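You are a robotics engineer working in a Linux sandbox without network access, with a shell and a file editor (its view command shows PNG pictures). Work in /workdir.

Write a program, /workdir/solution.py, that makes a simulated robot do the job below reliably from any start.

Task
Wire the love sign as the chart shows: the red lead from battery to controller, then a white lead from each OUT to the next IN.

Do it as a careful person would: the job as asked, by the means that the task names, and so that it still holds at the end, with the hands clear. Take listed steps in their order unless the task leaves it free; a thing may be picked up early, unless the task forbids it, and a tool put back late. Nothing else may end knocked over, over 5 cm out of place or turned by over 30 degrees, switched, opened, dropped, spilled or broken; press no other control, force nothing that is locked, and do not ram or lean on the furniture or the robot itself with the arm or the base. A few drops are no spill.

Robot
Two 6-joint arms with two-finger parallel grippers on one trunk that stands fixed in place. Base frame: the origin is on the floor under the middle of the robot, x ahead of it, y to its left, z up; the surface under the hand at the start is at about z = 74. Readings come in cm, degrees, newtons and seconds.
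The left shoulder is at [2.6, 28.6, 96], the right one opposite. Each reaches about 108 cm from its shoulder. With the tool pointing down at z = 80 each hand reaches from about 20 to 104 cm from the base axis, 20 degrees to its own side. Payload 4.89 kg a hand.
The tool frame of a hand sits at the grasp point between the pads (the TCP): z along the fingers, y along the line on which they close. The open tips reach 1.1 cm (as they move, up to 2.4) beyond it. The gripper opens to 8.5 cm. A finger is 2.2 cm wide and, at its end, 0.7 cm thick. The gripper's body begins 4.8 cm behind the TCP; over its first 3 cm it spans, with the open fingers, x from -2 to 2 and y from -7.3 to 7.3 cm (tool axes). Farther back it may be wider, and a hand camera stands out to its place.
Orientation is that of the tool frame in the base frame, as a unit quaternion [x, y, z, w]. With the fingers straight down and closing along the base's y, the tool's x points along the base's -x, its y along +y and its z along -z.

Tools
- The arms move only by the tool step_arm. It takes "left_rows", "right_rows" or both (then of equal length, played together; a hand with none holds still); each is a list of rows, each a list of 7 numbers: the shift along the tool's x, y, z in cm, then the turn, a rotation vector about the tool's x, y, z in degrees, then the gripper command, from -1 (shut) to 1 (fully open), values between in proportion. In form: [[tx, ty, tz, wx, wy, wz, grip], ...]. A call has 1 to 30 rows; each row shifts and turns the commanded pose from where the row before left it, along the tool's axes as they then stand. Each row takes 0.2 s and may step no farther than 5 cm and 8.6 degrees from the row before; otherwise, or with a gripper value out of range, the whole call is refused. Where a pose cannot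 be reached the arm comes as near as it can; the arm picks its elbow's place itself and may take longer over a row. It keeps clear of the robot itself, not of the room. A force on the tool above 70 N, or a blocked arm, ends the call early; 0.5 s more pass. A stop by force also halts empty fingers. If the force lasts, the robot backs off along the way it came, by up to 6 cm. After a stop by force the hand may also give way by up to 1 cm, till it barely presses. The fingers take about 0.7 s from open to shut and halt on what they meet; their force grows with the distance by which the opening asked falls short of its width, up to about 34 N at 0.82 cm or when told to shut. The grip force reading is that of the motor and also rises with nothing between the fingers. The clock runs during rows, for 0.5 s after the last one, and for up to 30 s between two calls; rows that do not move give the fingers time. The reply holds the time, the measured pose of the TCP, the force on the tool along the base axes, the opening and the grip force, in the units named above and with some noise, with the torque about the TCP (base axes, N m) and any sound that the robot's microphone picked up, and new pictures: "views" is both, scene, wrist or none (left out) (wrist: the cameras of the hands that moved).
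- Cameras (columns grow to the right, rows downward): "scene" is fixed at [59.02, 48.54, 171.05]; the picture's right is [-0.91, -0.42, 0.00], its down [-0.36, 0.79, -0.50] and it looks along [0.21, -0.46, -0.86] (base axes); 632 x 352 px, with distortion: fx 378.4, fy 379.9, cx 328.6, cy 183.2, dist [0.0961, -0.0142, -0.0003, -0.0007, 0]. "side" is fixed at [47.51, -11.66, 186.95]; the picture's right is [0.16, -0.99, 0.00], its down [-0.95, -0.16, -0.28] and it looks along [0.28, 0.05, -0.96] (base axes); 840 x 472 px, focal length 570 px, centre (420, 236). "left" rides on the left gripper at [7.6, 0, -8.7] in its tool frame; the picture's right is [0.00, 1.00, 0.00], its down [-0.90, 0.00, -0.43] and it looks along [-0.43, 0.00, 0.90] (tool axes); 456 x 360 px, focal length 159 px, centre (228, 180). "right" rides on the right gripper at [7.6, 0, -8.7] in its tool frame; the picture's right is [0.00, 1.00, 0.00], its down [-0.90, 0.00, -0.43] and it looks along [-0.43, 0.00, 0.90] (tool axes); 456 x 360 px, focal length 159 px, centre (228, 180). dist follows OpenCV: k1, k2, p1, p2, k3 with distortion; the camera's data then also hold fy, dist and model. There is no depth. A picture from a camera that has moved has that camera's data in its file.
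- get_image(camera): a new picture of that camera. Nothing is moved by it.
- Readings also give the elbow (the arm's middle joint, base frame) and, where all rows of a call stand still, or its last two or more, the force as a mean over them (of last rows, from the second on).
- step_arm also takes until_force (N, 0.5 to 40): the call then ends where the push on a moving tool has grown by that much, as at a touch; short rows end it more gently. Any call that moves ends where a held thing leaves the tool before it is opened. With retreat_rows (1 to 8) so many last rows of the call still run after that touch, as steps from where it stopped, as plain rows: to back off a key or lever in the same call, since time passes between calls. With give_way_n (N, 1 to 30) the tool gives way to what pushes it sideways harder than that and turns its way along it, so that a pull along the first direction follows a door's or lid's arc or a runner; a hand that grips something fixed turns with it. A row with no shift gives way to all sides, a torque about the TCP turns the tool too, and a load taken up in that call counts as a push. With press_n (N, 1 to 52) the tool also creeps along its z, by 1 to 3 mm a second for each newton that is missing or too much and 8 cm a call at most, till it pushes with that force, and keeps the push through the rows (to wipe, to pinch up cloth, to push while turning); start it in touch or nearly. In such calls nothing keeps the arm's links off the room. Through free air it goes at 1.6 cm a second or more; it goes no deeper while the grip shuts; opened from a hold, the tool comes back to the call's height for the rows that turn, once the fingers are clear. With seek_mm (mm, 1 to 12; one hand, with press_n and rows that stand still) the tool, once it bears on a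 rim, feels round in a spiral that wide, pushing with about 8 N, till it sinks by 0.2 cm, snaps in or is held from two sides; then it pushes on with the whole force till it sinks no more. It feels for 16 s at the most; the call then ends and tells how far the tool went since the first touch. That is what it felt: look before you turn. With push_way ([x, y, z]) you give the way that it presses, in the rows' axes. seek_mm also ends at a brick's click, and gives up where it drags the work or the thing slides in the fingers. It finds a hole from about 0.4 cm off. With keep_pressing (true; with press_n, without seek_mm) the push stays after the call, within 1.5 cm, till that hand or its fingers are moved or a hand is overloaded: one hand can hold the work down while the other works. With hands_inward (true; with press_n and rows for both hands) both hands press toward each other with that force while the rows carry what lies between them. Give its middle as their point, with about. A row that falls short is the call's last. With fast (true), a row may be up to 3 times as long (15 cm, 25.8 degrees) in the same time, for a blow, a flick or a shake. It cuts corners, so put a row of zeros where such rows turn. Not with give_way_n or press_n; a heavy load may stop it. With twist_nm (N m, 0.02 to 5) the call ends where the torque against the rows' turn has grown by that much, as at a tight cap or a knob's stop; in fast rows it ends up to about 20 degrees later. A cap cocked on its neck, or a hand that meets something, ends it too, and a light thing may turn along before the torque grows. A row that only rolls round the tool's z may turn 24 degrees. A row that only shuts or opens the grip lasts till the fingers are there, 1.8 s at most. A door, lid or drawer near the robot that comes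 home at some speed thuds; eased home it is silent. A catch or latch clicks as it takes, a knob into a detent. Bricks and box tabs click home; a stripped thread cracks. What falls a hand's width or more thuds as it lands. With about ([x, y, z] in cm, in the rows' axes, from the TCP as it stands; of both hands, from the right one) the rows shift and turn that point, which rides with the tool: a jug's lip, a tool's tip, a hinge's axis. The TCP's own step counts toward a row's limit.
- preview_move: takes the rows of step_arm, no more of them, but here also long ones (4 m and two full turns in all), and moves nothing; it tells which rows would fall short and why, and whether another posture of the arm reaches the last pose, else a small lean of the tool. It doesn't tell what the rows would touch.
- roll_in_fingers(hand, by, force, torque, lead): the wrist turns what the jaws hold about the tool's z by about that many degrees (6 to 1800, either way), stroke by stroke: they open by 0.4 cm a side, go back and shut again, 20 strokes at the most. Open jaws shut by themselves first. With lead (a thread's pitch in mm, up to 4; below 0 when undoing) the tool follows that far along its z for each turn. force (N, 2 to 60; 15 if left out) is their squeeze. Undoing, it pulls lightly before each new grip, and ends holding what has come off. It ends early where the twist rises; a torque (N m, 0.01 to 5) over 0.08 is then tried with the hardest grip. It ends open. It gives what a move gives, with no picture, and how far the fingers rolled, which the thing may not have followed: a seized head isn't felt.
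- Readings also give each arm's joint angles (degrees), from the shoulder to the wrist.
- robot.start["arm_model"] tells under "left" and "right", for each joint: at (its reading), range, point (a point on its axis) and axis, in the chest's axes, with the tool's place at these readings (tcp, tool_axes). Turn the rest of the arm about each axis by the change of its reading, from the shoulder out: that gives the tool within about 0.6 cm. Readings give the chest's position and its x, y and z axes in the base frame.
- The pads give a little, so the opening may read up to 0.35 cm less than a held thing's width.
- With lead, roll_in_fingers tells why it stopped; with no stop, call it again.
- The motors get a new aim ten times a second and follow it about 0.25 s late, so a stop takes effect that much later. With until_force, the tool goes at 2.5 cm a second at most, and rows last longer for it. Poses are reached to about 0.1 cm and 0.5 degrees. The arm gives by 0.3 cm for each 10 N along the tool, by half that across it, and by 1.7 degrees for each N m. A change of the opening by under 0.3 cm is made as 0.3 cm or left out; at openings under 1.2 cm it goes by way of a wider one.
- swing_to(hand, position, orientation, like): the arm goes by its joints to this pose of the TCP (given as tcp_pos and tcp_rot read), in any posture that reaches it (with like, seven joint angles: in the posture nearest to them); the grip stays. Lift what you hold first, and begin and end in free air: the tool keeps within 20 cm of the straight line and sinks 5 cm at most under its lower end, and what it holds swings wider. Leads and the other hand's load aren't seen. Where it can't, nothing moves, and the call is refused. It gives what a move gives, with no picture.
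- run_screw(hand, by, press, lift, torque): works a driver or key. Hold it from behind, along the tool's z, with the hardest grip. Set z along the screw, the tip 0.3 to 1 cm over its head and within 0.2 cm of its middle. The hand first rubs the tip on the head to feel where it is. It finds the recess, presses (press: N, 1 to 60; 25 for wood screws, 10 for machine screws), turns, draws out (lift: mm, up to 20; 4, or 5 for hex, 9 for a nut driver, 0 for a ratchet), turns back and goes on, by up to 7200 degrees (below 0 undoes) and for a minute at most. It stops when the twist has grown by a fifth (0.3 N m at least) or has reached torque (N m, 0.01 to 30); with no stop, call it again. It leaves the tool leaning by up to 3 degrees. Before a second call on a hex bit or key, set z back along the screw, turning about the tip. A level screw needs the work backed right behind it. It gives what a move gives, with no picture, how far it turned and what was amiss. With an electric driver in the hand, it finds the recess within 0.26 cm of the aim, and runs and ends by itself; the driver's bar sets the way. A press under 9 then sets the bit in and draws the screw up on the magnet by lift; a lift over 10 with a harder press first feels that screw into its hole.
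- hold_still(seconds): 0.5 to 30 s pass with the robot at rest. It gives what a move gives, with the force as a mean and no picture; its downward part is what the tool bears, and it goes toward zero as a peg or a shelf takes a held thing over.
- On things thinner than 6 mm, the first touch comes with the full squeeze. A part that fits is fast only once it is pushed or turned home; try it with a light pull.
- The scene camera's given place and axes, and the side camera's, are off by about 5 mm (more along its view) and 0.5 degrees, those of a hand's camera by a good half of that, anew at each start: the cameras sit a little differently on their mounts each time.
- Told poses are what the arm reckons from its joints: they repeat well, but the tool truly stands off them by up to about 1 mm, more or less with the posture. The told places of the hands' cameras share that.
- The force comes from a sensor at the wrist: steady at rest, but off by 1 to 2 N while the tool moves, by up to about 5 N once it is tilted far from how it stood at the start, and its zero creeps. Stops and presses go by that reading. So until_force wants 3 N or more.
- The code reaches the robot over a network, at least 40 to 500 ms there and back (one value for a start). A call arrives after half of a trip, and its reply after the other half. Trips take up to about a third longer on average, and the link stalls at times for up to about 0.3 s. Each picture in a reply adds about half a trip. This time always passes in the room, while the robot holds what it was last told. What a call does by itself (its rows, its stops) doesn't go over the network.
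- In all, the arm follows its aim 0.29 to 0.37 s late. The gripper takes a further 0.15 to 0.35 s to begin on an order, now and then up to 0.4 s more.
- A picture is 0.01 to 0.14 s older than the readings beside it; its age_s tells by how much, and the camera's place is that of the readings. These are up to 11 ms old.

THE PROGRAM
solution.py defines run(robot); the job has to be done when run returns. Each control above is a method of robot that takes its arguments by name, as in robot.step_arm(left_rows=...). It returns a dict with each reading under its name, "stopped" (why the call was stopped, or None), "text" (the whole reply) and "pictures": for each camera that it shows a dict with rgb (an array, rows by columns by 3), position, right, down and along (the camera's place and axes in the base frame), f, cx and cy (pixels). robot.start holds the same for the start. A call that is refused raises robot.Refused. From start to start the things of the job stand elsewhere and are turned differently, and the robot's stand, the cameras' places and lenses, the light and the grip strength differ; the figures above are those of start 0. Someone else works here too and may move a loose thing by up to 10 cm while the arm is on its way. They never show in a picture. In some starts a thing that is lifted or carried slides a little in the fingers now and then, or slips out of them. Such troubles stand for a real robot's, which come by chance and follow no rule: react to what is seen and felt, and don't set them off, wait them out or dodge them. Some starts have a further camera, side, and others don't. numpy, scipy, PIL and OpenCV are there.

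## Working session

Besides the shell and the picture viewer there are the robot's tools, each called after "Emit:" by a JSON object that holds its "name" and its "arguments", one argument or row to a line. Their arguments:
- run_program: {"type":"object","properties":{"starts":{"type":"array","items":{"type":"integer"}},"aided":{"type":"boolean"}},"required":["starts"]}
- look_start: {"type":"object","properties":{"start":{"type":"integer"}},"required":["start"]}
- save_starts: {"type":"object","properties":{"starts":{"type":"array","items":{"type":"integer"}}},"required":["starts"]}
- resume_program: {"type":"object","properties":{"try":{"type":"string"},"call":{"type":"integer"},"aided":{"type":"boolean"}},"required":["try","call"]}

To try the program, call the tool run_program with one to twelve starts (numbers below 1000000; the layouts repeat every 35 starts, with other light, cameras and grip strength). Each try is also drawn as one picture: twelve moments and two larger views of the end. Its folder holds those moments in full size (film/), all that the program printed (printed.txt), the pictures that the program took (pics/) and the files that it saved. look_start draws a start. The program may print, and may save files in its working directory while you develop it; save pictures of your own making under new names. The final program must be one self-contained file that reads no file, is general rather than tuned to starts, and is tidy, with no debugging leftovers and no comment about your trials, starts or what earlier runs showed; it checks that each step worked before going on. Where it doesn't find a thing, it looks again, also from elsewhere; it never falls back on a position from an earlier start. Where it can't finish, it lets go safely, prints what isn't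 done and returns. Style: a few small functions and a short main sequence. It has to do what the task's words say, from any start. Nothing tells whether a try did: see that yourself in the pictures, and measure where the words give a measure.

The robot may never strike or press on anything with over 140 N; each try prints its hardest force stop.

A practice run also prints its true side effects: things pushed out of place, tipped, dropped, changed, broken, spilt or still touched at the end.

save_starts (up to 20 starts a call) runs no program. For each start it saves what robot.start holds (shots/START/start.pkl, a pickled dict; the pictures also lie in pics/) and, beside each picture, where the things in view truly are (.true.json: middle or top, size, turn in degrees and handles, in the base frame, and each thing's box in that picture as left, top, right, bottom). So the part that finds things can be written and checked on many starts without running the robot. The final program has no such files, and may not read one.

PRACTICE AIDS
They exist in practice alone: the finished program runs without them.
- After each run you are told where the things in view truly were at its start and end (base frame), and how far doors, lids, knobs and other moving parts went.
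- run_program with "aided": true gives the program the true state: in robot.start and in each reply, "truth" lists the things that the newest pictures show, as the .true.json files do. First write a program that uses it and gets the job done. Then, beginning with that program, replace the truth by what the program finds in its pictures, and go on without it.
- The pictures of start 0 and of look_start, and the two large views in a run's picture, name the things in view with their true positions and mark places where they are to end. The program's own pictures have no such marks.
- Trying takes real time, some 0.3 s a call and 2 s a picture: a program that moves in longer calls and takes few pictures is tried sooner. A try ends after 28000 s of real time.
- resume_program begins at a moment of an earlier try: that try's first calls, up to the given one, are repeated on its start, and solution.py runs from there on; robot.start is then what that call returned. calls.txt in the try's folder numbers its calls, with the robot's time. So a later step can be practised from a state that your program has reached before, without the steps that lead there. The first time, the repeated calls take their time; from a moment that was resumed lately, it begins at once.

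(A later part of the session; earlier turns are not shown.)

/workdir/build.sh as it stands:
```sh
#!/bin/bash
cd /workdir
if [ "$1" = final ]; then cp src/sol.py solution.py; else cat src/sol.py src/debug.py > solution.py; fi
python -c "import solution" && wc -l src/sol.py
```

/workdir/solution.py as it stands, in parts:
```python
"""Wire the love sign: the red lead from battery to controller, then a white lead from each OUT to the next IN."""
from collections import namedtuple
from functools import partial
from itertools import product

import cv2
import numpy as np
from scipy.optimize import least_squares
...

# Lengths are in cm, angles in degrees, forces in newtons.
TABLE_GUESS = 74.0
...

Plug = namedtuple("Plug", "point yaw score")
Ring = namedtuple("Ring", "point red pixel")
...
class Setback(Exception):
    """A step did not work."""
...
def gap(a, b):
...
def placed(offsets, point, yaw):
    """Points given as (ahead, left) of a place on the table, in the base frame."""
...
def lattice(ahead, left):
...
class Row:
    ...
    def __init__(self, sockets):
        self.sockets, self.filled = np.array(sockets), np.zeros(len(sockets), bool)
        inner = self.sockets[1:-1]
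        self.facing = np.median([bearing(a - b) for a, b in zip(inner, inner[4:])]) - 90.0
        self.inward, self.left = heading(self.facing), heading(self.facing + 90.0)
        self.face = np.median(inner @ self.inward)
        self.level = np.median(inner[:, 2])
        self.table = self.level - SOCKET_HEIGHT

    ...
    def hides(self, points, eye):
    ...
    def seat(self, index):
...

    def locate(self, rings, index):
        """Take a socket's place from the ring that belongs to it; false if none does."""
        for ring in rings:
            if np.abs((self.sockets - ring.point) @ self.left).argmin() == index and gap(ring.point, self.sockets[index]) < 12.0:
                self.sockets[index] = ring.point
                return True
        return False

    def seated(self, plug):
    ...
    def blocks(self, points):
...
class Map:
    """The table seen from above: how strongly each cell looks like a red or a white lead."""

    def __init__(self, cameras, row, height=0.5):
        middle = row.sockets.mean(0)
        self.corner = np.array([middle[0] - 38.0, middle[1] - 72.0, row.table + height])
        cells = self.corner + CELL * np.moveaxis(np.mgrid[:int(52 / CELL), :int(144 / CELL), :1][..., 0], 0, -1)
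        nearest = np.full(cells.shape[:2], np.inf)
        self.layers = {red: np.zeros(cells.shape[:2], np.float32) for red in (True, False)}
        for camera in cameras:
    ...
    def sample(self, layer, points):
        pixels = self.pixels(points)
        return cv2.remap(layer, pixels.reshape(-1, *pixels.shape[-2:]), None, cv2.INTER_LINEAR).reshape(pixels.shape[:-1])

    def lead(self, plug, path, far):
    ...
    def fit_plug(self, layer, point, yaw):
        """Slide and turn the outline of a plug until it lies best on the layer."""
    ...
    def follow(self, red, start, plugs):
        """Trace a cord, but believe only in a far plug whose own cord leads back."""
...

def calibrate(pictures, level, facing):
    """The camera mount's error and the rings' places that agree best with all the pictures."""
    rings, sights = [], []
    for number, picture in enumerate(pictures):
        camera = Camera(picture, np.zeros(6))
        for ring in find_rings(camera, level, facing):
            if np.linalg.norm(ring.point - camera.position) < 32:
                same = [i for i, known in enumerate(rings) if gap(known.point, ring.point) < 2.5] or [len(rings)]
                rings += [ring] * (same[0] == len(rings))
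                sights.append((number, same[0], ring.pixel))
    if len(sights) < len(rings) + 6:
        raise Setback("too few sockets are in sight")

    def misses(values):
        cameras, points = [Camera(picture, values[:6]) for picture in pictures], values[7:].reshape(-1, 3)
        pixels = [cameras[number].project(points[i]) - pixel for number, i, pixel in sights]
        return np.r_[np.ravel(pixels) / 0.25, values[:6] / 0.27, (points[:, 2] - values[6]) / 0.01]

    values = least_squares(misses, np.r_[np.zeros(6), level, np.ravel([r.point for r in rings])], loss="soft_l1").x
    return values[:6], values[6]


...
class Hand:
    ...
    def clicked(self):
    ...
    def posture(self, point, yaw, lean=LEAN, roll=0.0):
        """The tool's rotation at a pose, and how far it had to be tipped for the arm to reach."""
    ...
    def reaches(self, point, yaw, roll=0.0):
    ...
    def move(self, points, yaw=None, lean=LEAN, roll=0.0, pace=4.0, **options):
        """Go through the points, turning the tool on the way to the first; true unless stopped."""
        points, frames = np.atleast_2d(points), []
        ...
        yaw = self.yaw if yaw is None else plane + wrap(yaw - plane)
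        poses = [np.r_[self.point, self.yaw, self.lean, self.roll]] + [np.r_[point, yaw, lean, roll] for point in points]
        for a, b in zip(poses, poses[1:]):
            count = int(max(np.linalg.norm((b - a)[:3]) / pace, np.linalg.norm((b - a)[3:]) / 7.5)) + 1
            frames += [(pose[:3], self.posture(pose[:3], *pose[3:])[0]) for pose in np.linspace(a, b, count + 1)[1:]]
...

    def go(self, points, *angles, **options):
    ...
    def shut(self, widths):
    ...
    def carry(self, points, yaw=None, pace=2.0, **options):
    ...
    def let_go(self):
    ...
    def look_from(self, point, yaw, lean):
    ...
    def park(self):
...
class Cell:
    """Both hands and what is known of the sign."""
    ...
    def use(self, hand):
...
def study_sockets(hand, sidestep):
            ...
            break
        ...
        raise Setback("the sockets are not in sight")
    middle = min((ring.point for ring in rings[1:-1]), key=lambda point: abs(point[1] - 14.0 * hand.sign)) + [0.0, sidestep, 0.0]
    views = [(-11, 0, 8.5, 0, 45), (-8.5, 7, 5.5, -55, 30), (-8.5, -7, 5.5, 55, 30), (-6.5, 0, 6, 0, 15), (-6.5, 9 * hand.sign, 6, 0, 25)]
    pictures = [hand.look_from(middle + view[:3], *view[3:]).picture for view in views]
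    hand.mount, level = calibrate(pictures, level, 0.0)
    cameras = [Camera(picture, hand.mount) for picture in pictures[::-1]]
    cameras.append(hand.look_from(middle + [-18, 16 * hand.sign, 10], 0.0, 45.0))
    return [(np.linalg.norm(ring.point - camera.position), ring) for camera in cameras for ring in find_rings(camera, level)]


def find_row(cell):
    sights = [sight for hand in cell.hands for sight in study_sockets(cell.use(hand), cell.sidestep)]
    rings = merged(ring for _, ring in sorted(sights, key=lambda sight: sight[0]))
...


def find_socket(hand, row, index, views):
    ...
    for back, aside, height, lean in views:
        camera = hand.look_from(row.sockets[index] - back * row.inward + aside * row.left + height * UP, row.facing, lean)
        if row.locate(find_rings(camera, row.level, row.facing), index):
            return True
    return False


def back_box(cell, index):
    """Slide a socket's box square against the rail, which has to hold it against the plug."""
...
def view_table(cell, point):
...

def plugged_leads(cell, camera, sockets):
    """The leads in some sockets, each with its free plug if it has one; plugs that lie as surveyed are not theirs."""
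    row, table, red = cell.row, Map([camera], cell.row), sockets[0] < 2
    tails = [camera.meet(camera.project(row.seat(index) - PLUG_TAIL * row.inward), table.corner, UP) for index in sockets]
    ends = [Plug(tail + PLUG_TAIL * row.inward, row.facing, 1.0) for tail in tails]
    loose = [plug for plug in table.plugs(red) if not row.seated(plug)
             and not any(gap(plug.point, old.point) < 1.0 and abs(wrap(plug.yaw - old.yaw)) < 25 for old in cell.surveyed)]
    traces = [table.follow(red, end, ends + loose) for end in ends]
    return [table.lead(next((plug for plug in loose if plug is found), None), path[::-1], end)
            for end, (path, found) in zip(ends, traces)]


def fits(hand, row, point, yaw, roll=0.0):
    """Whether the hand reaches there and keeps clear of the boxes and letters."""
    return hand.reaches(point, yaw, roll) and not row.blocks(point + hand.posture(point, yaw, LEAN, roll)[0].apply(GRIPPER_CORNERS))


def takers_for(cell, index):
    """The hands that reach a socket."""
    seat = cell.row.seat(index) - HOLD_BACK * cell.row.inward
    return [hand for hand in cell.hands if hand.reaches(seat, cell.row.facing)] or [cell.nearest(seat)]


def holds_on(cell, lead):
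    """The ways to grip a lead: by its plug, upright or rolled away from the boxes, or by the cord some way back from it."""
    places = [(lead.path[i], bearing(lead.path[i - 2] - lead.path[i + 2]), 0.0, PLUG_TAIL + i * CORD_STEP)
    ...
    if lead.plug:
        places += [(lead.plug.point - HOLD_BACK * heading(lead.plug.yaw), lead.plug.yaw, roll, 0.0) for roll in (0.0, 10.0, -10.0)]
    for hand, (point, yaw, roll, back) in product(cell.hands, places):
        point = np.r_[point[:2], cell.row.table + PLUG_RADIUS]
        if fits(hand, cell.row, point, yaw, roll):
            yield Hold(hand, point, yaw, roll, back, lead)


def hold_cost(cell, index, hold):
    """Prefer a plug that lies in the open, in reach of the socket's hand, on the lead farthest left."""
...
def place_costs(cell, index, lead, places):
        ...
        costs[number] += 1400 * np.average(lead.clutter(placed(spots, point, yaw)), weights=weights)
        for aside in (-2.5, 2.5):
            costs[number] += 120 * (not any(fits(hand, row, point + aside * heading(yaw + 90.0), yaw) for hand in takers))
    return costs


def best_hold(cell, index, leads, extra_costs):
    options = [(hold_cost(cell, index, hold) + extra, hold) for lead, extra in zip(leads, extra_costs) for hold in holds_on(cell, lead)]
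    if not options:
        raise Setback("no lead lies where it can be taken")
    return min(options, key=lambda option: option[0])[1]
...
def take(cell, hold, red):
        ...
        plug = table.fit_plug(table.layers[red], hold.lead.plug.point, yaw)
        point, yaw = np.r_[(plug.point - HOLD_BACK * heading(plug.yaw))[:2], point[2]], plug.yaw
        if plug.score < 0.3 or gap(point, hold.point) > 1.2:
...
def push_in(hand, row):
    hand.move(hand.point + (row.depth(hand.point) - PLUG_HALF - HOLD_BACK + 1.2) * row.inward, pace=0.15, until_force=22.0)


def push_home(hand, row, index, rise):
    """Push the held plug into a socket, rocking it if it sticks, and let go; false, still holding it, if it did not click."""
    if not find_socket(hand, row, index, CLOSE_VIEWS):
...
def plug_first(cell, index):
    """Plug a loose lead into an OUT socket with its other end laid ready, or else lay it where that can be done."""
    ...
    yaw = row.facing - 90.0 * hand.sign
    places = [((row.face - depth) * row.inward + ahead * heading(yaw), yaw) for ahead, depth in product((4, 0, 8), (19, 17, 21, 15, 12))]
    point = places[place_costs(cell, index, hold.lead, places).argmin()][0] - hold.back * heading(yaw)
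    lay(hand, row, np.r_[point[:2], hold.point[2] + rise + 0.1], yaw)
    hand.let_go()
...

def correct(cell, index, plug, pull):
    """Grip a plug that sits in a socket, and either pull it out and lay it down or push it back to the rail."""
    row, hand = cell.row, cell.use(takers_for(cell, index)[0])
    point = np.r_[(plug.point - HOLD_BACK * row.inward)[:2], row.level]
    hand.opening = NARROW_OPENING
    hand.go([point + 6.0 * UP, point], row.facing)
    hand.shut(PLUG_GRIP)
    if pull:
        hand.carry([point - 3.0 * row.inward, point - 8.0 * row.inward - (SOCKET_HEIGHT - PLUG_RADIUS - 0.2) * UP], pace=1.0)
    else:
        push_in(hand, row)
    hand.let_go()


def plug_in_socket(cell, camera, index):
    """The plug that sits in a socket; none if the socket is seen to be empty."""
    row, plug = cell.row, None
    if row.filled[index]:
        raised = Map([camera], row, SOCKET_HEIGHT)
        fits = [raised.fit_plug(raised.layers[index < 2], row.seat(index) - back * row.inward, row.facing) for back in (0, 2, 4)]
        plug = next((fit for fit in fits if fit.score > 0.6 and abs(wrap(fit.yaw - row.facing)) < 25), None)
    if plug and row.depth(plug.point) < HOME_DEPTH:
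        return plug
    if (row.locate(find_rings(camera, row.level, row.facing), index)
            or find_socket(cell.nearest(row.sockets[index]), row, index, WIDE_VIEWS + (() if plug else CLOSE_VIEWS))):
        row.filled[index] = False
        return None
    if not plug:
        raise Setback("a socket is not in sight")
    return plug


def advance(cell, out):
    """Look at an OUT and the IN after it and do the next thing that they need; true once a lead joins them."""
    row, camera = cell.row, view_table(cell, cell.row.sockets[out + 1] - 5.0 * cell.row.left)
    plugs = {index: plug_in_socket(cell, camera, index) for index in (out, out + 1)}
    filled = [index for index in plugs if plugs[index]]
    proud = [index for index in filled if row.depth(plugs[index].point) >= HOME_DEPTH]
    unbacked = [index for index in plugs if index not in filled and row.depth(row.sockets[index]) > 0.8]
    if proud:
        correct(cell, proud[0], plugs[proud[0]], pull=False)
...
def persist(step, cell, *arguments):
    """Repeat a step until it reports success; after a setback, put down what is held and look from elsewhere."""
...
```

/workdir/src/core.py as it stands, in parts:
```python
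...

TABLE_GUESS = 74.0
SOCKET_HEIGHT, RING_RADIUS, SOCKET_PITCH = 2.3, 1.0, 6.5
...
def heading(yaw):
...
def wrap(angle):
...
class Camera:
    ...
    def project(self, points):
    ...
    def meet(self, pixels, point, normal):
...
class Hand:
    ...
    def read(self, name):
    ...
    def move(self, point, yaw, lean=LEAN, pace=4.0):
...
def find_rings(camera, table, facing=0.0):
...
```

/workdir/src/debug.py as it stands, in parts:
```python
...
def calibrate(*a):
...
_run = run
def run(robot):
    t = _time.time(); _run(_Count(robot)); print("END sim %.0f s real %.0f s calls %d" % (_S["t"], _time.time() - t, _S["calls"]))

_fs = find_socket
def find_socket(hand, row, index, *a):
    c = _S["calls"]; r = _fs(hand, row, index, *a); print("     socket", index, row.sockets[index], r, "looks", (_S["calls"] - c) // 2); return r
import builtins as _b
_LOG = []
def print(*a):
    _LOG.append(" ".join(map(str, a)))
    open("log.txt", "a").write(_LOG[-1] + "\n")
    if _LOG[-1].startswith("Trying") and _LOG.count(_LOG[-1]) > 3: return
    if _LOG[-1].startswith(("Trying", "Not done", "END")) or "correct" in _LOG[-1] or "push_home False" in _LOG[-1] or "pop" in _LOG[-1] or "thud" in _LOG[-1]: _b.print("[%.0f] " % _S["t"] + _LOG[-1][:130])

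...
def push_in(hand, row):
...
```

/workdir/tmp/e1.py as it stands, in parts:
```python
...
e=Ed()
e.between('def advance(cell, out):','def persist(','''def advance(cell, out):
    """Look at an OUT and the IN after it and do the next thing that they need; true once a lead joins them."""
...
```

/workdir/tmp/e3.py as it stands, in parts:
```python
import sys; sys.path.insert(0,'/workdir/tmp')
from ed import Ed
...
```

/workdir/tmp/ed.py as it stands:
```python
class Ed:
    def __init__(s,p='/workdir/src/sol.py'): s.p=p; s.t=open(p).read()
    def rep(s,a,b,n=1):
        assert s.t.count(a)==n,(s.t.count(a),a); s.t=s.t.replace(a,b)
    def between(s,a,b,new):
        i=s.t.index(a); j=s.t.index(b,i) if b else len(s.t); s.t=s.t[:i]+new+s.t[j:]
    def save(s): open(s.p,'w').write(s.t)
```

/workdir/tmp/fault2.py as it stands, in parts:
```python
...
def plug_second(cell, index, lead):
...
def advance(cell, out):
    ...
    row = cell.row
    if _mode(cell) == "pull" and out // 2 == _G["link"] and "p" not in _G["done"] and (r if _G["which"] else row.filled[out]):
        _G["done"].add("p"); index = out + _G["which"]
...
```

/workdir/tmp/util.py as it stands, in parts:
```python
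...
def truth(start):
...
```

```bash
cd /workdir && cat > tmp/e4.py <<'EOF'
import sys; sys.path.insert(0,'/workdir/tmp')
from ed import Ed
e=Ed()
e.between('"""Wire the love sign','from collections','''"""Wire the love sign: the red lead from battery to controller, then a white lead from each OUT to the next IN.

The hand cameras find the sockets, the plugs and the run of each cord. A lead is lifted by one plug, laid out
straight and clicked into an OUT; its cord is then followed to the other plug, which is clicked into the next IN.
Lengths are in cm, angles in degrees, forces in newtons.
"""
''')
e.between('# Lengths are in cm','Plug = namedtuple','''# The sign and its leads.
BOXES = ("battery", "controller", "l", "o", "v", "e")
NOMINAL_TABLE = 74.0
BOX_WIDTH, BOX_HEIGHT, LETTER_SETBACK, LETTER_HEIGHT = 11.8, 5.2, 6.0, 24.0
SOCKET_HEIGHT, SOCKET_PITCH, RING_RADIUS = 2.2, 6.5, 1.0
PLUG_RADIUS, PLUG_HALF, PIN_LENGTH, PLUG_TAIL, HOME_DEPTH = 0.7, 1.5, 1.0, 2.5, 2.1
CORD_RADIUS, CORD_LENGTH, LOOP_DEPTH = 0.22, 25.0, 17.0

# The arms; the gripper's and the hand camera's corners are in tool axes, from the point between the fingertips.
ARM_LENGTH, ARM_OFFSET, WRIST_LINK, WRIST_TO_TCP = 79.5, 13.3, 10.0, 24.2
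FULL_OPENING, NARROW_OPENING, GRIP_DEPTH = 8.5, 2.4, 1.85
FINGER_OUTLINE = ((2.0, 0.6), (2.4, -4.0), (4.0, -4.4), (4.6, -5.6))
GRIPPER_CORNERS = np.array([(x, side * y, z) for x in (-1.3, 1.3) for side in (-1, 1) for y, z in FINGER_OUTLINE]
                           + [(10.5, -2.5, -10.0), (10.5, 2.5, -10.0)])

# Handling; a grip is the range of openings that it may read.
PLUG_GRIP, CORD_GRIP = (1.15, 1.6), (0.1, 0.43)
LEAN, HOLD_BACK, PLUG_SAG = 5.0, 0.35, 0.12
HANG_HEIGHT, LANDING_DISTANCE = 34.0, 24.7
ATTEMPTS = 14

# Looking; a view of a socket is the hand's place in front of it, to its left and above it, and the hand's lean.
CLOSE_VIEWS = ((4.5, -5.5, 5.0, LEAN), (4.5, 5.5, 5.0, LEAN), (5.5, -3.5, 6.0, 30.0))
WIDE_VIEWS = ((15.0, -5.0, 9.0, 30.0), (15.0, 9.0, 9.0, 30.0), (15.0, -14.0, 9.0, 30.0))
PIXEL, CORD_STEP = 0.125, 0.5
UP = np.array([0.0, 0.0, 1.0])

''')
import re
e.t=re.sub(r'\bCELL\b','PIXEL',e.t).replace('TABLE_GUESS','NOMINAL_TABLE')
e.rep('how strongly each cell looks like','how strongly each spot looks like')
e.rep('''        cells = self.corner + PIXEL * np.moveaxis(np.mgrid[:int(52 / PIXEL), :int(144 / PIXEL), :1][..., 0], 0, -1)
        nearest = np.full(cells.shape[:2], np.inf)
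        self.layers = {red: np.zeros(cells.shape[:2], np.float32) for red in (True, False)}
        for camera in cameras:
            pixels = camera.project(cells).astype(np.float32)
            above_fingers = (pixels > 0).all(-1) & (pixels < [camera.rgb.shape[1] - 1, camera.centre[1] + 12]).all(-1)
            distance = np.linalg.norm(cells - camera.position, axis=-1)
            better = above_fingers & ~row.hides(cells, camera.position) & (distance < nearest)
''','''        spots = self.corner + PIXEL * np.moveaxis(np.mgrid[:int(52 / PIXEL), :int(144 / PIXEL), :1][..., 0], 0, -1)
        nearest = np.full(spots.shape[:2], np.inf)
        self.layers = {red: np.zeros(spots.shape[:2], np.float32) for red in (True, False)}
        for camera in cameras:
            pixels = camera.project(spots).astype(np.float32)
            above_fingers = (pixels > 0).all(-1) & (pixels < [camera.rgb.shape[1] - 1, camera.centre[1] + 12]).all(-1)
            distance = np.linalg.norm(spots - camera.position, axis=-1)
            better = above_fingers & ~row.hides(spots, camera.position) & (distance < nearest)
''')
e.rep('''            if np.abs((self.sockets - ring.point) @ self.left).argmin() == index and gap(ring.point, self.sockets[index]) < 12.0:
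''','''            nearest = np.abs((self.sockets - ring.point) @ self.left).argmin()
            if nearest == index and gap(ring.point, self.sockets[index]) < 12.0:
''')
e.rep('''        return cv2.remap(layer, pixels.reshape(-1, *pixels.shape[-2:]), None, cv2.INTER_LINEAR).reshape(pixels.shape[:-1])
''','''        values = cv2.remap(layer, pixels.reshape(-1, *pixels.shape[-2:]), None, cv2.INTER_LINEAR)
        return values.reshape(pixels.shape[:-1])
''')
e.rep('''        poses = [np.r_[self.point, self.yaw, self.lean, self.roll]] + [np.r_[point, yaw, lean, roll] for point in points]
''','''        poses = [np.r_[self.point, self.yaw, self.lean, self.roll]]
        poses += [np.r_[point, yaw, lean, roll] for point in points]
''')
e.between('    middle = min((ring.point for ring in rings[1:-1])','def find_row(','''    middle = min((ring.point for ring in rings[1:-1]), key=lambda point: abs(point[1] - 14.0 * hand.sign))
    views = [((-11, 0, 8.5), 0, 45), ((-8.5, 7, 5.5), -55, 30), ((-8.5, -7, 5.5), 55, 30), ((-6.5, 0, 6), 0, 15),
             ((-6.5, 9 * hand.sign, 6), 0, 25), ((-18, 16 * hand.sign, 10), 0, 45)]
    pictures = [hand.look_from(middle + [0, sidestep, 0] + offset, yaw, lean).picture for offset, yaw, lean in views]
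    hand.mount, level = calibrate(pictures[:-1], level)
    cameras = [Camera(picture, hand.mount) for picture in pictures]
    return [(np.linalg.norm(ring.point - camera.position), ring)
            for camera in cameras for ring in find_rings(camera, level)]


''')
e.rep('def calibrate(pictures, level, facing):\n    """The camera mount\'s error and the rings\' places that agree best with all the pictures."""','def calibrate(pictures, level):\n    """The camera mount\'s error and the sockets\' height that agree best with the rings in all the pictures."""')
e.rep('for ring in find_rings(camera, level, facing):','for ring in find_rings(camera, level):')
e.rep('''        camera = hand.look_from(row.sockets[index] - back * row.inward + aside * row.left + height * UP, row.facing, lean)
        if row.locate(find_rings(camera, row.level, row.facing), index):
''','''        place = row.sockets[index] - back * row.inward + aside * row.left + height * UP
        if row.locate(hand.look_from(place, row.facing, lean), index):
''')
e.rep('''    def locate(self, rings, index):
        """Take a socket's place from the ring that belongs to it; false if none does."""
        for ring in rings:
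''','''    def locate(self, camera, index):
        """Take a socket's place from its ring in a picture; false if the ring is not seen."""
        for ring in find_rings(camera, self.level, self.facing):
''')
e.between('def plugged_leads(','def takers_for(','''def plugged_leads(cell, camera, sockets):
    """The leads in some sockets, each with its free plug if it has one; plugs that lie as surveyed are not theirs."""
    row, table, red = cell.row, Map([camera], cell.row), sockets[0] < 2
    tails = camera.meet(camera.project(row.seat(sockets) - PLUG_TAIL * row.inward), table.corner, UP)
    ends = [Plug(tail + PLUG_TAIL * row.inward, row.facing, 1.0) for tail in tails]
    loose = [plug for plug in table.plugs(red)
             if not row.seated(plug) and not any(unmoved(plug, old) for old in cell.surveyed)]
    traces = [table.follow(red, end, ends + loose) for end in ends]
    return [table.lead(next((plug for plug in loose if plug is found), None), path[::-1], end)
            for end, (path, found) in zip(ends, traces)]


def unmoved(plug, old):
    return gap(plug.point, old.point) < 1.0 and abs(wrap(plug.yaw - old.yaw)) < 25


def can_grip(hand, row, point, yaw, roll=0.0):
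    """Whether the hand reaches there and keeps clear of the boxes and letters."""
    rotation, _ = hand.posture(point, yaw, LEAN, roll)
    return hand.reaches(point, yaw, roll) and not row.blocks(point + rotation.apply(GRIPPER_CORNERS))


''')
e.rep('''    """The ways to grip a lead: by its plug, upright or rolled away from the boxes, or by the cord some way back from it."""''','''    """The ways to grip a lead: by its plug, with the hand upright or rolled, or by the cord some way back from it."""''')
e.rep('''        places += [(lead.plug.point - HOLD_BACK * heading(lead.plug.yaw), lead.plug.yaw, roll, 0.0) for roll in (0.0, 10.0, -10.0)]
''','''        places += [(grip_point(lead.plug), lead.plug.yaw, roll, 0.0) for roll in (0.0, 10.0, -10.0)]
''')
e.rep('''def can_grip(''','''def grip_point(plug):
    return plug.point - HOLD_BACK * heading(plug.yaw)


def can_grip(''')
e.rep('''np.r_[(plug.point - HOLD_BACK * heading(plug.yaw))[:2], point[2]], plug.yaw''','''np.r_[grip_point(plug)[:2], point[2]], plug.yaw''')
e.rep('if fits(hand, cell.row, point, yaw, roll):','if can_grip(hand, cell.row, point, yaw, roll):')
e.rep('''        for aside in (-2.5, 2.5):
            costs[number] += 120 * (not any(fits(hand, row, point + aside * heading(yaw + 90.0), yaw) for hand in takers))
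''','''        for nearby in placed(lattice((0.0,), (-2.5, 2.5)), point, yaw):
            costs[number] += 120 * (not any(can_grip(hand, row, nearby, yaw) for hand in takers))
''')
e.rep('''    options = [(hold_cost(cell, index, hold) + extra, hold) for lead, extra in zip(leads, extra_costs) for hold in holds_on(cell, lead)]
''','''    options = [(hold_cost(cell, index, hold) + extra, hold)
               for lead, extra in zip(leads, extra_costs) for hold in holds_on(cell, lead)]
''')
e.rep('''    hand.move(hand.point + (row.depth(hand.point) - PLUG_HALF - HOLD_BACK + 1.2) * row.inward, pace=0.15, until_force=22.0)
''','''    travel = row.depth(hand.point) - PLUG_HALF - HOLD_BACK
    hand.move(hand.point + (travel + 1.2) * row.inward, pace=0.15, until_force=22.0)
''')
e.rep('''"""Push the held plug into a socket, rocking it if it sticks, and let go; false, still holding it, if it did not click."""''','''"""Push the held plug into a socket, rocking it if it sticks; lets go and is true only once it has clicked."""''')
e.rep('''    places = [((row.face - depth) * row.inward + ahead * heading(yaw), yaw) for ahead, depth in product((4, 0, 8), (19, 17, 21, 15, 12))]
''','''    places = [((row.face - depth) * row.inward + ahead * heading(yaw), yaw)
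              for ahead, depth in product((4, 0, 8), (19, 17, 21, 15, 12))]
''')
e.between('def correct(','def persist(','''def correct(cell, index, plug, pull):
    """Grip a plug that sits in a socket, and either pull it out and lay it down or push it back to the rail."""
    row, hand = cell.row, cell.use(takers_for(cell, index)[0])
    point = np.r_[grip_point(plug)[:2], row.level]
    hand.opening = NARROW_OPENING
    hand.go([point + 6.0 * UP, point], row.facing)
    hand.shut(PLUG_GRIP)
    if pull:
        down = np.r_[(point - 8.0 * row.inward)[:2], row.table + PLUG_RADIUS + 0.2]
        hand.carry([point - 3.0 * row.inward, down], pace=1.0)
    else:
        push_in(hand, row)
    hand.let_go()


def plug_in_socket(cell, camera, index):
    """The plug that sits in a socket; none if the socket is seen to be empty."""
    row, raised = cell.row, Map([camera], cell.row, SOCKET_HEIGHT)
    starts = [row.seat(index) - back * row.inward for back in (0.0, 2.0, 4.0)]
    fits = [raised.fit_plug(raised.layers[index < 2], start, row.facing) for start in starts]
    plug = next((fit for fit in fits if fit.score > 0.6 and abs(wrap(fit.yaw - row.facing)) < 25), None)
    expected = plug and row.clicked[index]
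    if expected and row.depth(plug.point) < HOME_DEPTH:
        return plug
    views = WIDE_VIEWS if expected else WIDE_VIEWS + CLOSE_VIEWS
    if row.locate(camera, index) or find_socket(cell.nearest(row.sockets[index]), row, index, views):
        row.clicked[index] = False
        return None
    if not plug:
        raise Setback("a socket is not in sight")
    return plug


def advance(cell, out):
    """Look at an OUT and the IN after it and do the next thing that they need; true once a lead joins them."""
    row, camera = cell.row, view_table(cell, cell.row.sockets[out + 1] - 5.0 * cell.row.left)
    plugs = {index: plug_in_socket(cell, camera, index) for index in (out, out + 1)}
    filled = [index for index in plugs if plugs[index]]
    astray = [index for index in filled if not row.clicked[index] or row.depth(plugs[index].point) >= HOME_DEPTH]
    unbacked = [index for index in plugs if index not in filled and row.depth(row.sockets[index]) > 0.8]
    if astray:
        correct(cell, astray[0], plugs[astray[0]], pull=not row.clicked[astray[0]])
    elif unbacked:
        back_box(cell, unbacked[0])
    elif not filled:
        plug_first(cell, out)
    elif len(filled) == 1:
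        plug_second(cell, filled[0] ^ 1, *plugged_leads(cell, camera, filled))
    elif any(lead.plug for lead in plugged_leads(cell, camera, filled)):
        correct(cell, out + 1, plugs[out + 1], pull=True)
    else:
        return True
    return False


''')
e.t=e.t.replace('self.filled','self.clicked').replace('row.filled','row.clicked')
e.between('def run(robot):',None,'''def run(robot):
    cell, links = Cell(robot), range(len(BOXES) - 1)
    wired = [False for _ in links]
    if persist(find_row, cell) and persist(back_box, cell, 9) and persist(back_box, cell, 0):
        for link in [*links, *links]:  # the second round checks every lead again and mends what came loose
            if link == 0 or wired[0]:
                wired[link] = persist(advance, cell, 2 * link)
    for hand in cell.hands:
        hand.park()
    for link in links:
        if not wired[link]:
            print(f"Not done: the lead from {BOXES[link]} to {BOXES[link + 1]}")
''')
e.save()
EOF
python tmp/e4.py && sed -i 's/\bCELL\b/PIXEL/g' src/debug.py && sed -i 's/row.filled/row.clicked/g' tmp/fault.py tmp/fault2.py && ./build.sh && awk 'length>120{print NR": "$0}' src/sol.py; grep -n "filled\|CELL" src/sol.py
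```

```text
826 src/sol.py
781:    filled = [index for index in plugs if plugs[index]]
782:    astray = [index for index in filled if not row.clicked[index] or row.depth(plugs[index].point) >= HOME_DEPTH]
783:    unbacked = [index for index in plugs if index not in filled and row.depth(row.sockets[index]) > 0.8]
788:    elif not filled:
790:    elif len(filled) == 1:
791:        plug_second(cell, filled[0] ^ 1, *plugged_leads(cell, camera, filled))
792:    elif any(lead.plug for lead in plugged_leads(cell, camera, filled)):
```

```bash
cd /workdir && cat > tmp/e5.py <<'EOF'
import sys; sys.path.insert(0,'/workdir/tmp')
from ed import Ed
e=Ed()
e.rep('''    if persist(find_row, cell) and persist(back_box, cell, 9) and persist(back_box, cell, 0):
''','''    if persist(find_row, cell):
        for end_socket in (2 * len(links) - 1, 0):
            persist(back_box, cell, end_socket)
''')
e.save()
EOF
python tmp/e5.py && ./build.sh && sed -n 484,830p src/sol.py
```

```text
828 src/sol.py
    for ring in rings:
        if all(gap(ring.point, other.point) > 3.0 for other in kept):
            kept.append(ring)
    return sorted(kept, key=lambda ring: -ring.point[1])


def study_sockets(hand, sidestep):
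    """Find the sockets on this hand's side and use them to calibrate its camera."""
    level = NOMINAL_TABLE + SOCKET_HEIGHT
    for ahead, aside in product((63.0, 53.0), (12.0, 28.0, -4.0)):
        rings = merged(find_rings(hand.look_from([ahead, aside * hand.sign, level + 14.0], 0.0, 45.0), level))
        if len(rings) >= 5:
            break
    else:
        raise Setback("the sockets are not in sight")
    middle = min((ring.point for ring in rings[1:-1]), key=lambda point: abs(point[1] - 14.0 * hand.sign))
    views = [((-11, 0, 8.5), 0, 45), ((-8.5, 7, 5.5), -55, 30), ((-8.5, -7, 5.5), 55, 30), ((-6.5, 0, 6), 0, 15),
             ((-6.5, 9 * hand.sign, 6), 0, 25), ((-18, 16 * hand.sign, 10), 0, 45)]
    pictures = [hand.look_from(middle + [0, sidestep, 0] + offset, yaw, lean).picture for offset, yaw, lean in views]
    hand.mount, level = calibrate(pictures[:-1], level)
    cameras = [Camera(picture, hand.mount) for picture in pictures]
    return [(np.linalg.norm(ring.point - camera.position), ring)
            for camera in cameras for ring in find_rings(camera, level)]


def find_row(cell):
    sights = [sight for hand in cell.hands for sight in study_sockets(cell.use(hand), cell.sidestep)]
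    rings = merged(ring for _, ring in sorted(sights, key=lambda sight: sight[0]))
    if [ring.red for ring in rings] != [True] * 2 + [False] * 8:
        raise Setback("the two red and eight white sockets are not all in sight")
    cell.row = Row([ring.point for ring in rings])
    return True


def find_socket(hand, row, index, views):
    """Look at an empty socket from one place after another until it is seen, and note where it is."""
    for back, aside, height, lean in views:
        place = row.sockets[index] - back * row.inward + aside * row.left + height * UP
        if row.locate(hand.look_from(place, row.facing, lean), index):
            return True
    return False


def back_box(cell, index):
    """Slide a socket's box square against the rail, which has to hold it against the plug."""
    row = cell.row
    middle = row.sockets[index] + (-1) ** index * SOCKET_PITCH / 2 * row.left + 0.8 * UP
    hand = cell.nearest(middle)
    hand.opening = 7.0
    hand.go([middle - 5.5 * row.inward + 8.0 * UP, middle - 5.5 * row.inward], row.facing, 15.0)
    for _ in range(6):
        hand.move(middle + (row.depth(middle) - 0.6) * row.inward, lean=15.0, pace=0.3, until_force=20.0)
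        if row.depth(hand.point) < 1.15:
            break
    row.sockets[index] += (hand.point - middle) @ row.inward * row.inward + 1.0 * row.inward
    hand.go([hand.point - 2.0 * row.inward, hand.point - 2.0 * row.inward + 5.0 * UP], lean=15.0)
    hand.opening = NARROW_OPENING
    if not find_socket(hand, row, index, CLOSE_VIEWS) or abs(row.depth(row.sockets[index])) > 0.5:
        raise Setback("a box does not stand against the rail")
    return True


# ---------------------------------------------------------------- choosing

def view_table(cell, point):
    row = cell.row
    place = point + (row.depth(point) - 13.5) * row.inward + cell.sidestep * row.left
    return cell.nearest(place).look_from(np.r_[place[:2], row.table + 22.0], row.facing, 10.0)


def survey(cell, red):
    """The leads of one colour that lie loose, once for each of their plugs."""
    row = cell.row
    places = np.linspace(row.sockets[0] + 13.0 * row.left, row.sockets[-1] - 13.0 * row.left, 5)
    if cell.hands[0].parked:
        places = places[::-1]
    table = Map([view_table(cell, place) for place in places], row)
    cell.surveyed = [plug for plug in table.plugs(red) if not row.seated(plug)]
    return [table.lead(plug, *table.follow(red, plug, cell.surveyed)) for plug in cell.surveyed]


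def plugged_leads(cell, camera, sockets):
    """The leads in some sockets, each with its free plug if it has one; plugs that lie as surveyed are not theirs."""
    row, table, red = cell.row, Map([camera], cell.row), sockets[0] < 2
    tails = camera.meet(camera.project(row.seat(sockets) - PLUG_TAIL * row.inward), table.corner, UP)
    ends = [Plug(tail + PLUG_TAIL * row.inward, row.facing, 1.0) for tail in tails]
    loose = [plug for plug in table.plugs(red)
             if not row.seated(plug) and not any(unmoved(plug, old) for old in cell.surveyed)]
    traces = [table.follow(red, end, ends + loose) for end in ends]
    return [table.lead(next((plug for plug in loose if plug is found), None), path[::-1], end)
            for end, (path, found) in zip(ends, traces)]


def unmoved(plug, old):
    return gap(plug.point, old.point) < 1.0 and abs(wrap(plug.yaw - old.yaw)) < 25


def grip_point(plug):
    return plug.point - HOLD_BACK * heading(plug.yaw)


def can_grip(hand, row, point, yaw, roll=0.0):
    """Whether the hand reaches there and keeps clear of the boxes and letters."""
    rotation, _ = hand.posture(point, yaw, LEAN, roll)
    return hand.reaches(point, yaw, roll) and not row.blocks(point + rotation.apply(GRIPPER_CORNERS))


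def takers_for(cell, index):
    """The hands that reach a socket."""
    seat = cell.row.seat(index) - HOLD_BACK * cell.row.inward
    return [hand for hand in cell.hands if hand.reaches(seat, cell.row.facing)] or [cell.nearest(seat)]


def holds_on(cell, lead):
    """The ways to grip a lead: by its plug, with the hand upright or rolled, or by the cord some way back from it."""
    places = [(lead.path[i], bearing(lead.path[i - 2] - lead.path[i + 2]), 0.0, PLUG_TAIL + i * CORD_STEP)
              for i in range(3, len(lead.path) - 12, 2)]
    if lead.plug:
        places += [(grip_point(lead.plug), lead.plug.yaw, roll, 0.0) for roll in (0.0, 10.0, -10.0)]
    for hand, (point, yaw, roll, back) in product(cell.hands, places):
        point = np.r_[point[:2], cell.row.table + PLUG_RADIUS]
        if can_grip(hand, cell.row, point, yaw, roll):
            yield Hold(hand, point, yaw, roll, back, lead)


def hold_cost(cell, index, hold):
    """Prefer a plug that lies in the open, in reach of the socket's hand, on the lead farthest left."""
    row, between_fingers = cell.row, lattice(np.arange(-1.25, 1.3, 0.125), np.arange(-2.0, 2.1, 0.25))
    crowding = np.mean(hold.lead.clutter(placed(between_fingers, hold.point, hold.yaw)) > 0.5)
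    return (700 * crowding + 120 * (hold.back > 0) + 3 * hold.back + 40 * (hold.hand not in takers_for(cell, index))
            + 5 * abs(hold.roll) + 100 * (hold.lead.far is None) + 80 * row.among_loops(hold.point)
            + 150 * sum(gap(hold.point, point) < 2.0 for point in cell.tried)
            - 3 * hold.lead.path.mean(0) @ row.left + 0.2 * gap(hold.point, hold.hand.base))


def place_costs(cell, index, lead, places):
    """For some (point, yaw) places of a lead's plug, best first, how hard it would be to take it there for a socket."""
    row, takers = cell.row, takers_for(cell, index)
    spots = lattice(np.arange(-16.0, 3.1, 0.25), np.arange(-5.0, 5.1, 0.25))
    weights = np.where(spots[:, 0] < -3.0, 0.3 * np.exp(-(spots[:, 1] / 2.0) ** 2), np.exp(-(spots[:, 1] / 3.5) ** 2))
    costs = 2.5 * np.arange(len(places))
    for number, (point, yaw) in enumerate(places):
        point = np.r_[point[:2], row.table + PLUG_RADIUS]
        costs[number] += 1400 * np.average(lead.clutter(placed(spots, point, yaw)), weights=weights)
        for nearby in placed(lattice((0.0,), (-2.5, 2.5)), point, yaw):
            costs[number] += 120 * (not any(can_grip(hand, row, nearby, yaw) for hand in takers))
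    return costs


def best_hold(cell, index, leads, extra_costs):
    options = [(hold_cost(cell, index, hold) + extra, hold)
               for lead, extra in zip(leads, extra_costs) for hold in holds_on(cell, lead)]
    if not options:
        raise Setback("no lead lies where it can be taken")
    return min(options, key=lambda option: option[0])[1]


# ---------------------------------------------------------------- handling

def take(cell, hold, red):
    """Grip a lead, a plug only after a closer look; gives how far above their nominal height the fingers shut."""
    row, hand, point, yaw = cell.row, cell.use(hold.hand), hold.point, hold.yaw
    cell.tried.append(point)
    hand.opening = NARROW_OPENING
    hand.go(point + 8.5 * UP, yaw)
    if hold.back == 0:
        table = Map([hand.look()], row, PLUG_RADIUS)
        plug = table.fit_plug(table.layers[red], hold.lead.plug.point, yaw)
        point, yaw = np.r_[grip_point(plug)[:2], point[2]], plug.yaw
        if plug.score < 0.3 or gap(point, hold.point) > 1.2:
            raise Setback("the plug is no longer where it was")
    angles = yaw, 0.0 if hold.back else LEAN, hold.roll
    hand.go([point + 3.0 * UP, point + 1.4 * UP], *angles)
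    hand.move(point - 0.5 * UP, *angles, pace=0.15, until_force=4.0)
    if hold.back == 0 and hold.roll == 0:
        hand.go(hand.point + 0.08 * UP)
    hand.shut(CORD_GRIP if hold.back else PLUG_GRIP)
    return hand.point[2] - point[2]


def hoist(hand, row):
    """Lift the held lead away from the boxes until it hangs free, and stop if it snags."""
    low = hand.point + 3.0 * UP
    clear = low - max(0.0, 9.0 - row.depth(low)) * row.inward
    hand.carry([low, clear])
    hand.carry(hand.within_reach(np.r_[clear[:2], row.table + HANG_HEIGHT]), pace=0.5, until_force=6.0)


def lay(hand, row, end, yaw):
    """Lift the held lead clear, then lay it out straight behind the fingers, which end at the given place."""
    hoist(hand, row)
    heights = np.arange(28.0, end[2] - row.table, -2.0)
    path = [np.r_[(end - 24.0 * (height / 28.0) ** 2 * heading(yaw))[:2], row.table + height] for height in heights]
    hand.carry(np.r_[path[0][:2], row.table + HANG_HEIGHT], yaw)
    hand.robot.hold_still(seconds=2.0)
    hand.carry(path + [end])


def push_in(hand, row):
    travel = row.depth(hand.point) - PLUG_HALF - HOLD_BACK
    hand.move(hand.point + (travel + 1.2) * row.inward, pace=0.15, until_force=22.0)


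def push_home(hand, row, index, rise):
    """Push the held plug into a socket, rocking it if it sticks; lets go and is true only once it has clicked."""
    if not find_socket(hand, row, index, CLOSE_VIEWS):
        return False
    ready = row.seat(index) - (HOLD_BACK + PIN_LENGTH + 0.8) * row.inward + (rise + PLUG_SAG) * UP
    hand.carry(ready + 1.5 * UP, row.facing)
    for lift in (0.0, 0.25, -0.25):
        hand.carry(ready + lift * UP)
        hand.go(ready + lift * UP)
        push_in(hand, row)
        for dip in (0.0, 3.0, 3.0, -9.0):
            if not hand.clicked:
                hand.press(row.inward, 24.0, hand.point + (HOLD_BACK + PLUG_HALF + PIN_LENGTH / 2) * row.inward, dip)
        if hand.clicked:
            row.clicked[index] = True
            hand.let_go()
            return True
    hand.go([ready, ready - 3.0 * row.inward + 3.0 * UP], pace=1.0)
    return False


def plug_first(cell, index):
    """Plug a loose lead into an OUT socket with its other end laid ready, or else lay it where that can be done."""
    row, leads = cell.row, survey(cell, index < 2)
    end, yaws = row.sockets[index] - 5.5 * row.inward + 3.0 * UP, row.facing + np.array([65, 70, 60, 75, 80, 57, 85])
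    landings = [(end - LANDING_DISTANCE * heading(yaw - 2.5), yaw + 193.0) for yaw in yaws]
    landing_costs = partial(place_costs, cell, index + 1, places=landings)
    hold = best_hold(cell, index, leads, [landing_costs(lead).min() for lead in leads])
    hand, rise = hold.hand, take(cell, hold, index < 2)
    if hold.back == 0 and hand in takers_for(cell, index):
        lay(hand, row, end, yaws[landing_costs(hold.lead).argmin()])
        if push_home(hand, row, index, rise):
            return
    yaw = row.facing - 90.0 * hand.sign
    places = [((row.face - depth) * row.inward + ahead * heading(yaw), yaw)
              for ahead, depth in product((4, 0, 8), (19, 17, 21, 15, 12))]
    point = places[place_costs(cell, index, hold.lead, places).argmin()][0] - hold.back * heading(yaw)
    lay(hand, row, np.r_[point[:2], hold.point[2] + rise + 0.1], yaw)
    hand.let_go()


def plug_second(cell, index, lead):
    """Plug in the free end of a lead that is plugged in next door, or else move it to where that can be done."""
    row, hold = cell.row, best_hold(cell, index, [lead], [0.0])
    hand, rise = hold.hand, take(cell, hold, index < 2)
    hand.carry(hand.point + 4.0 * UP + 1.5 * heading(bearing(row.sockets[index] - hand.point)))
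    if hold.back == 0 and hand in takers_for(cell, index) and push_home(hand, row, index, rise):
        return
    anchor, side = row.sockets[index ^ 1] - 5.5 * row.inward, (-1) ** index
    yaws = row.facing + side * np.array([115, 125, 105, 135, 100, 145, 160])
    places = [(anchor + distance * heading(yaw), yaw - 15.0 * side) for distance, yaw in product((21.0, 17.0), yaws)]
    point, yaw = places[place_costs(cell, index, lead, places).argmin()]
    point = np.r_[(point - hold.back * heading(yaw))[:2], hold.point[2] + rise + 0.1]
    hand.carry([point + 4.0 * UP, point], yaw)
    hand.let_go()


def correct(cell, index, plug, pull):
    """Grip a plug that sits in a socket, and either pull it out and lay it down or push it back to the rail."""
    row, hand = cell.row, cell.use(takers_for(cell, index)[0])
    point = np.r_[grip_point(plug)[:2], row.level]
    hand.opening = NARROW_OPENING
    hand.go([point + 6.0 * UP, point], row.facing)
    hand.shut(PLUG_GRIP)
    if pull:
        down = np.r_[(point - 8.0 * row.inward)[:2], row.table + PLUG_RADIUS + 0.2]
        hand.carry([point - 3.0 * row.inward, down], pace=1.0)
    else:
        push_in(hand, row)
    hand.let_go()


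def plug_in_socket(cell, camera, index):
    """The plug that sits in a socket; none if the socket is seen to be empty."""
    row, raised = cell.row, Map([camera], cell.row, SOCKET_HEIGHT)
    starts = [row.seat(index) - back * row.inward for back in (0.0, 2.0, 4.0)]
    fits = [raised.fit_plug(raised.layers[index < 2], start, row.facing) for start in starts]
    plug = next((fit for fit in fits if fit.score > 0.6 and abs(wrap(fit.yaw - row.facing)) < 25), None)
    expected = plug and row.clicked[index]
    if expected and row.depth(plug.point) < HOME_DEPTH:
        return plug
    views = WIDE_VIEWS if expected else WIDE_VIEWS + CLOSE_VIEWS
    if row.locate(camera, index) or find_socket(cell.nearest(row.sockets[index]), row, index, views):
        row.clicked[index] = False
        return None
    if not plug:
        raise Setback("a socket is not in sight")
    return plug


def advance(cell, out):
    """Look at an OUT and the IN after it and do the next thing that they need; true once a lead joins them."""
    row, camera = cell.row, view_table(cell, cell.row.sockets[out + 1] - 5.0 * cell.row.left)
    plugs = {index: plug_in_socket(cell, camera, index) for index in (out, out + 1)}
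    filled = [index for index in plugs if plugs[index]]
    astray = [index for index in filled if not row.clicked[index] or row.depth(plugs[index].point) >= HOME_DEPTH]
    unbacked = [index for index in plugs if index not in filled and row.depth(row.sockets[index]) > 0.8]
    if astray:
        correct(cell, astray[0], plugs[astray[0]], pull=not row.clicked[astray[0]])
    elif unbacked:
        back_box(cell, unbacked[0])
    elif not filled:
        plug_first(cell, out)
    elif len(filled) == 1:
        plug_second(cell, filled[0] ^ 1, *plugged_leads(cell, camera, filled))
    elif any(lead.plug for lead in plugged_leads(cell, camera, filled)):
        correct(cell, out + 1, plugs[out + 1], pull=True)
    else:
        return True
    return False


def persist(step, cell, *arguments):
    """Repeat a step until it reports success; after a setback, put down what is held and look from elsewhere."""
    cell.tried, cell.sidestep = [], 0.0
    for attempt in range(ATTEMPTS):
        try:
            if step(cell, *arguments):
                return True
        except (Setback, cell.robot.Refused) as setback:
            print("Trying again:", setback)
            cell.sidestep = (4.0, -4.0, 0.0)[attempt % 3]
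            for hand in cell.hands:
                if hand.opening == 0.0:
                    hand.put_down(cell.row)
    return False


def run(robot):
    cell, links = Cell(robot), range(len(BOXES) - 1)
    wired = [False for _ in links]
    if persist(find_row, cell):
        for end_socket in (2 * len(links) - 1, 0):
            persist(back_box, cell, end_socket)
        for link in [*links, *links]:  # the second round checks every lead again and mends what came loose
            if link == 0 or wired[0]:
                wired[link] = persist(advance, cell, 2 * link)
    for hand in cell.hands:
        hand.park()
    for link in links:
        if not wired[link]:
            print(f"Not done: the lead from {BOXES[link]} to {BOXES[link + 1]}")
```

```bash
cd /workdir && cat > tmp/moved.py <<'EOF'
import sys; sys.path.insert(0,'/workdir/tmp')
from util import *
deep=[]
for d in sorted(glob.glob('/workdir/runs/02[2456]_*')+glob.glob('/workdir/runs/02[89]_*')+glob.glob('/workdir/runs/0[3-9]*_*')):
    if not os.path.exists(d+'/log.txt'): continue
    s=int(d.split('start')[1]); t=open(d+'/log.txt').read(); T=truth(s%35)
    face=float(re.search(r'socket 0 \[ ?([\d.]+)',t)[1])
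    out=[]
    for idx,col in((0,'red'),(2,'white')):
        m=re.search(r'plug_first  %d\n +map\d+(.*)'%idx,t)
        P=np.array([t_['centre'][:2] for t_ in T if t_['name']==col+' plug'])
        for x,y in re.findall(r'\(([-\d.]+),([-\d.]+),',m[1]):
            e=np.linalg.norm(P-[float(x),float(y)],axis=1).min()
            if e>1.5: out.append((col,x,y,round(e,1)))
    if out: print(d[-12:],out)
    deep+= [(round(face-float(x),1),d[-12:]) for x in re.findall(r'plug_second.*\n.*hold\(\w+ ([\d.]+)',t)]
print(sorted(deep)[-12:])
EOF
python tmp/moved.py
```

```text
/024_start48 [('white', '70.32', '2.33', np.float64(5.1)), ('white', '80.87', '28.68', np.float64(3.3))]
/025_start60 [('white', '76.58', '14.13', np.float64(1.9))]
/026_start84 [('white', '78.98', '10.48', np.float64(2.6))]
[(19.9, '/025_start60'), (19.9, '/025_start65'), (20.1, '/024_start41'), (20.2, '/025_start61'), (20.3, '/026_start77'), (21.0, '/026_start71'), (21.2, '/025_start57'), (21.4, '/026_start72'), (21.5, '/024_start47'), (21.5, '/024_start51'), (24.5, '/024_start38'), (28.3, '/025_start65')]
```

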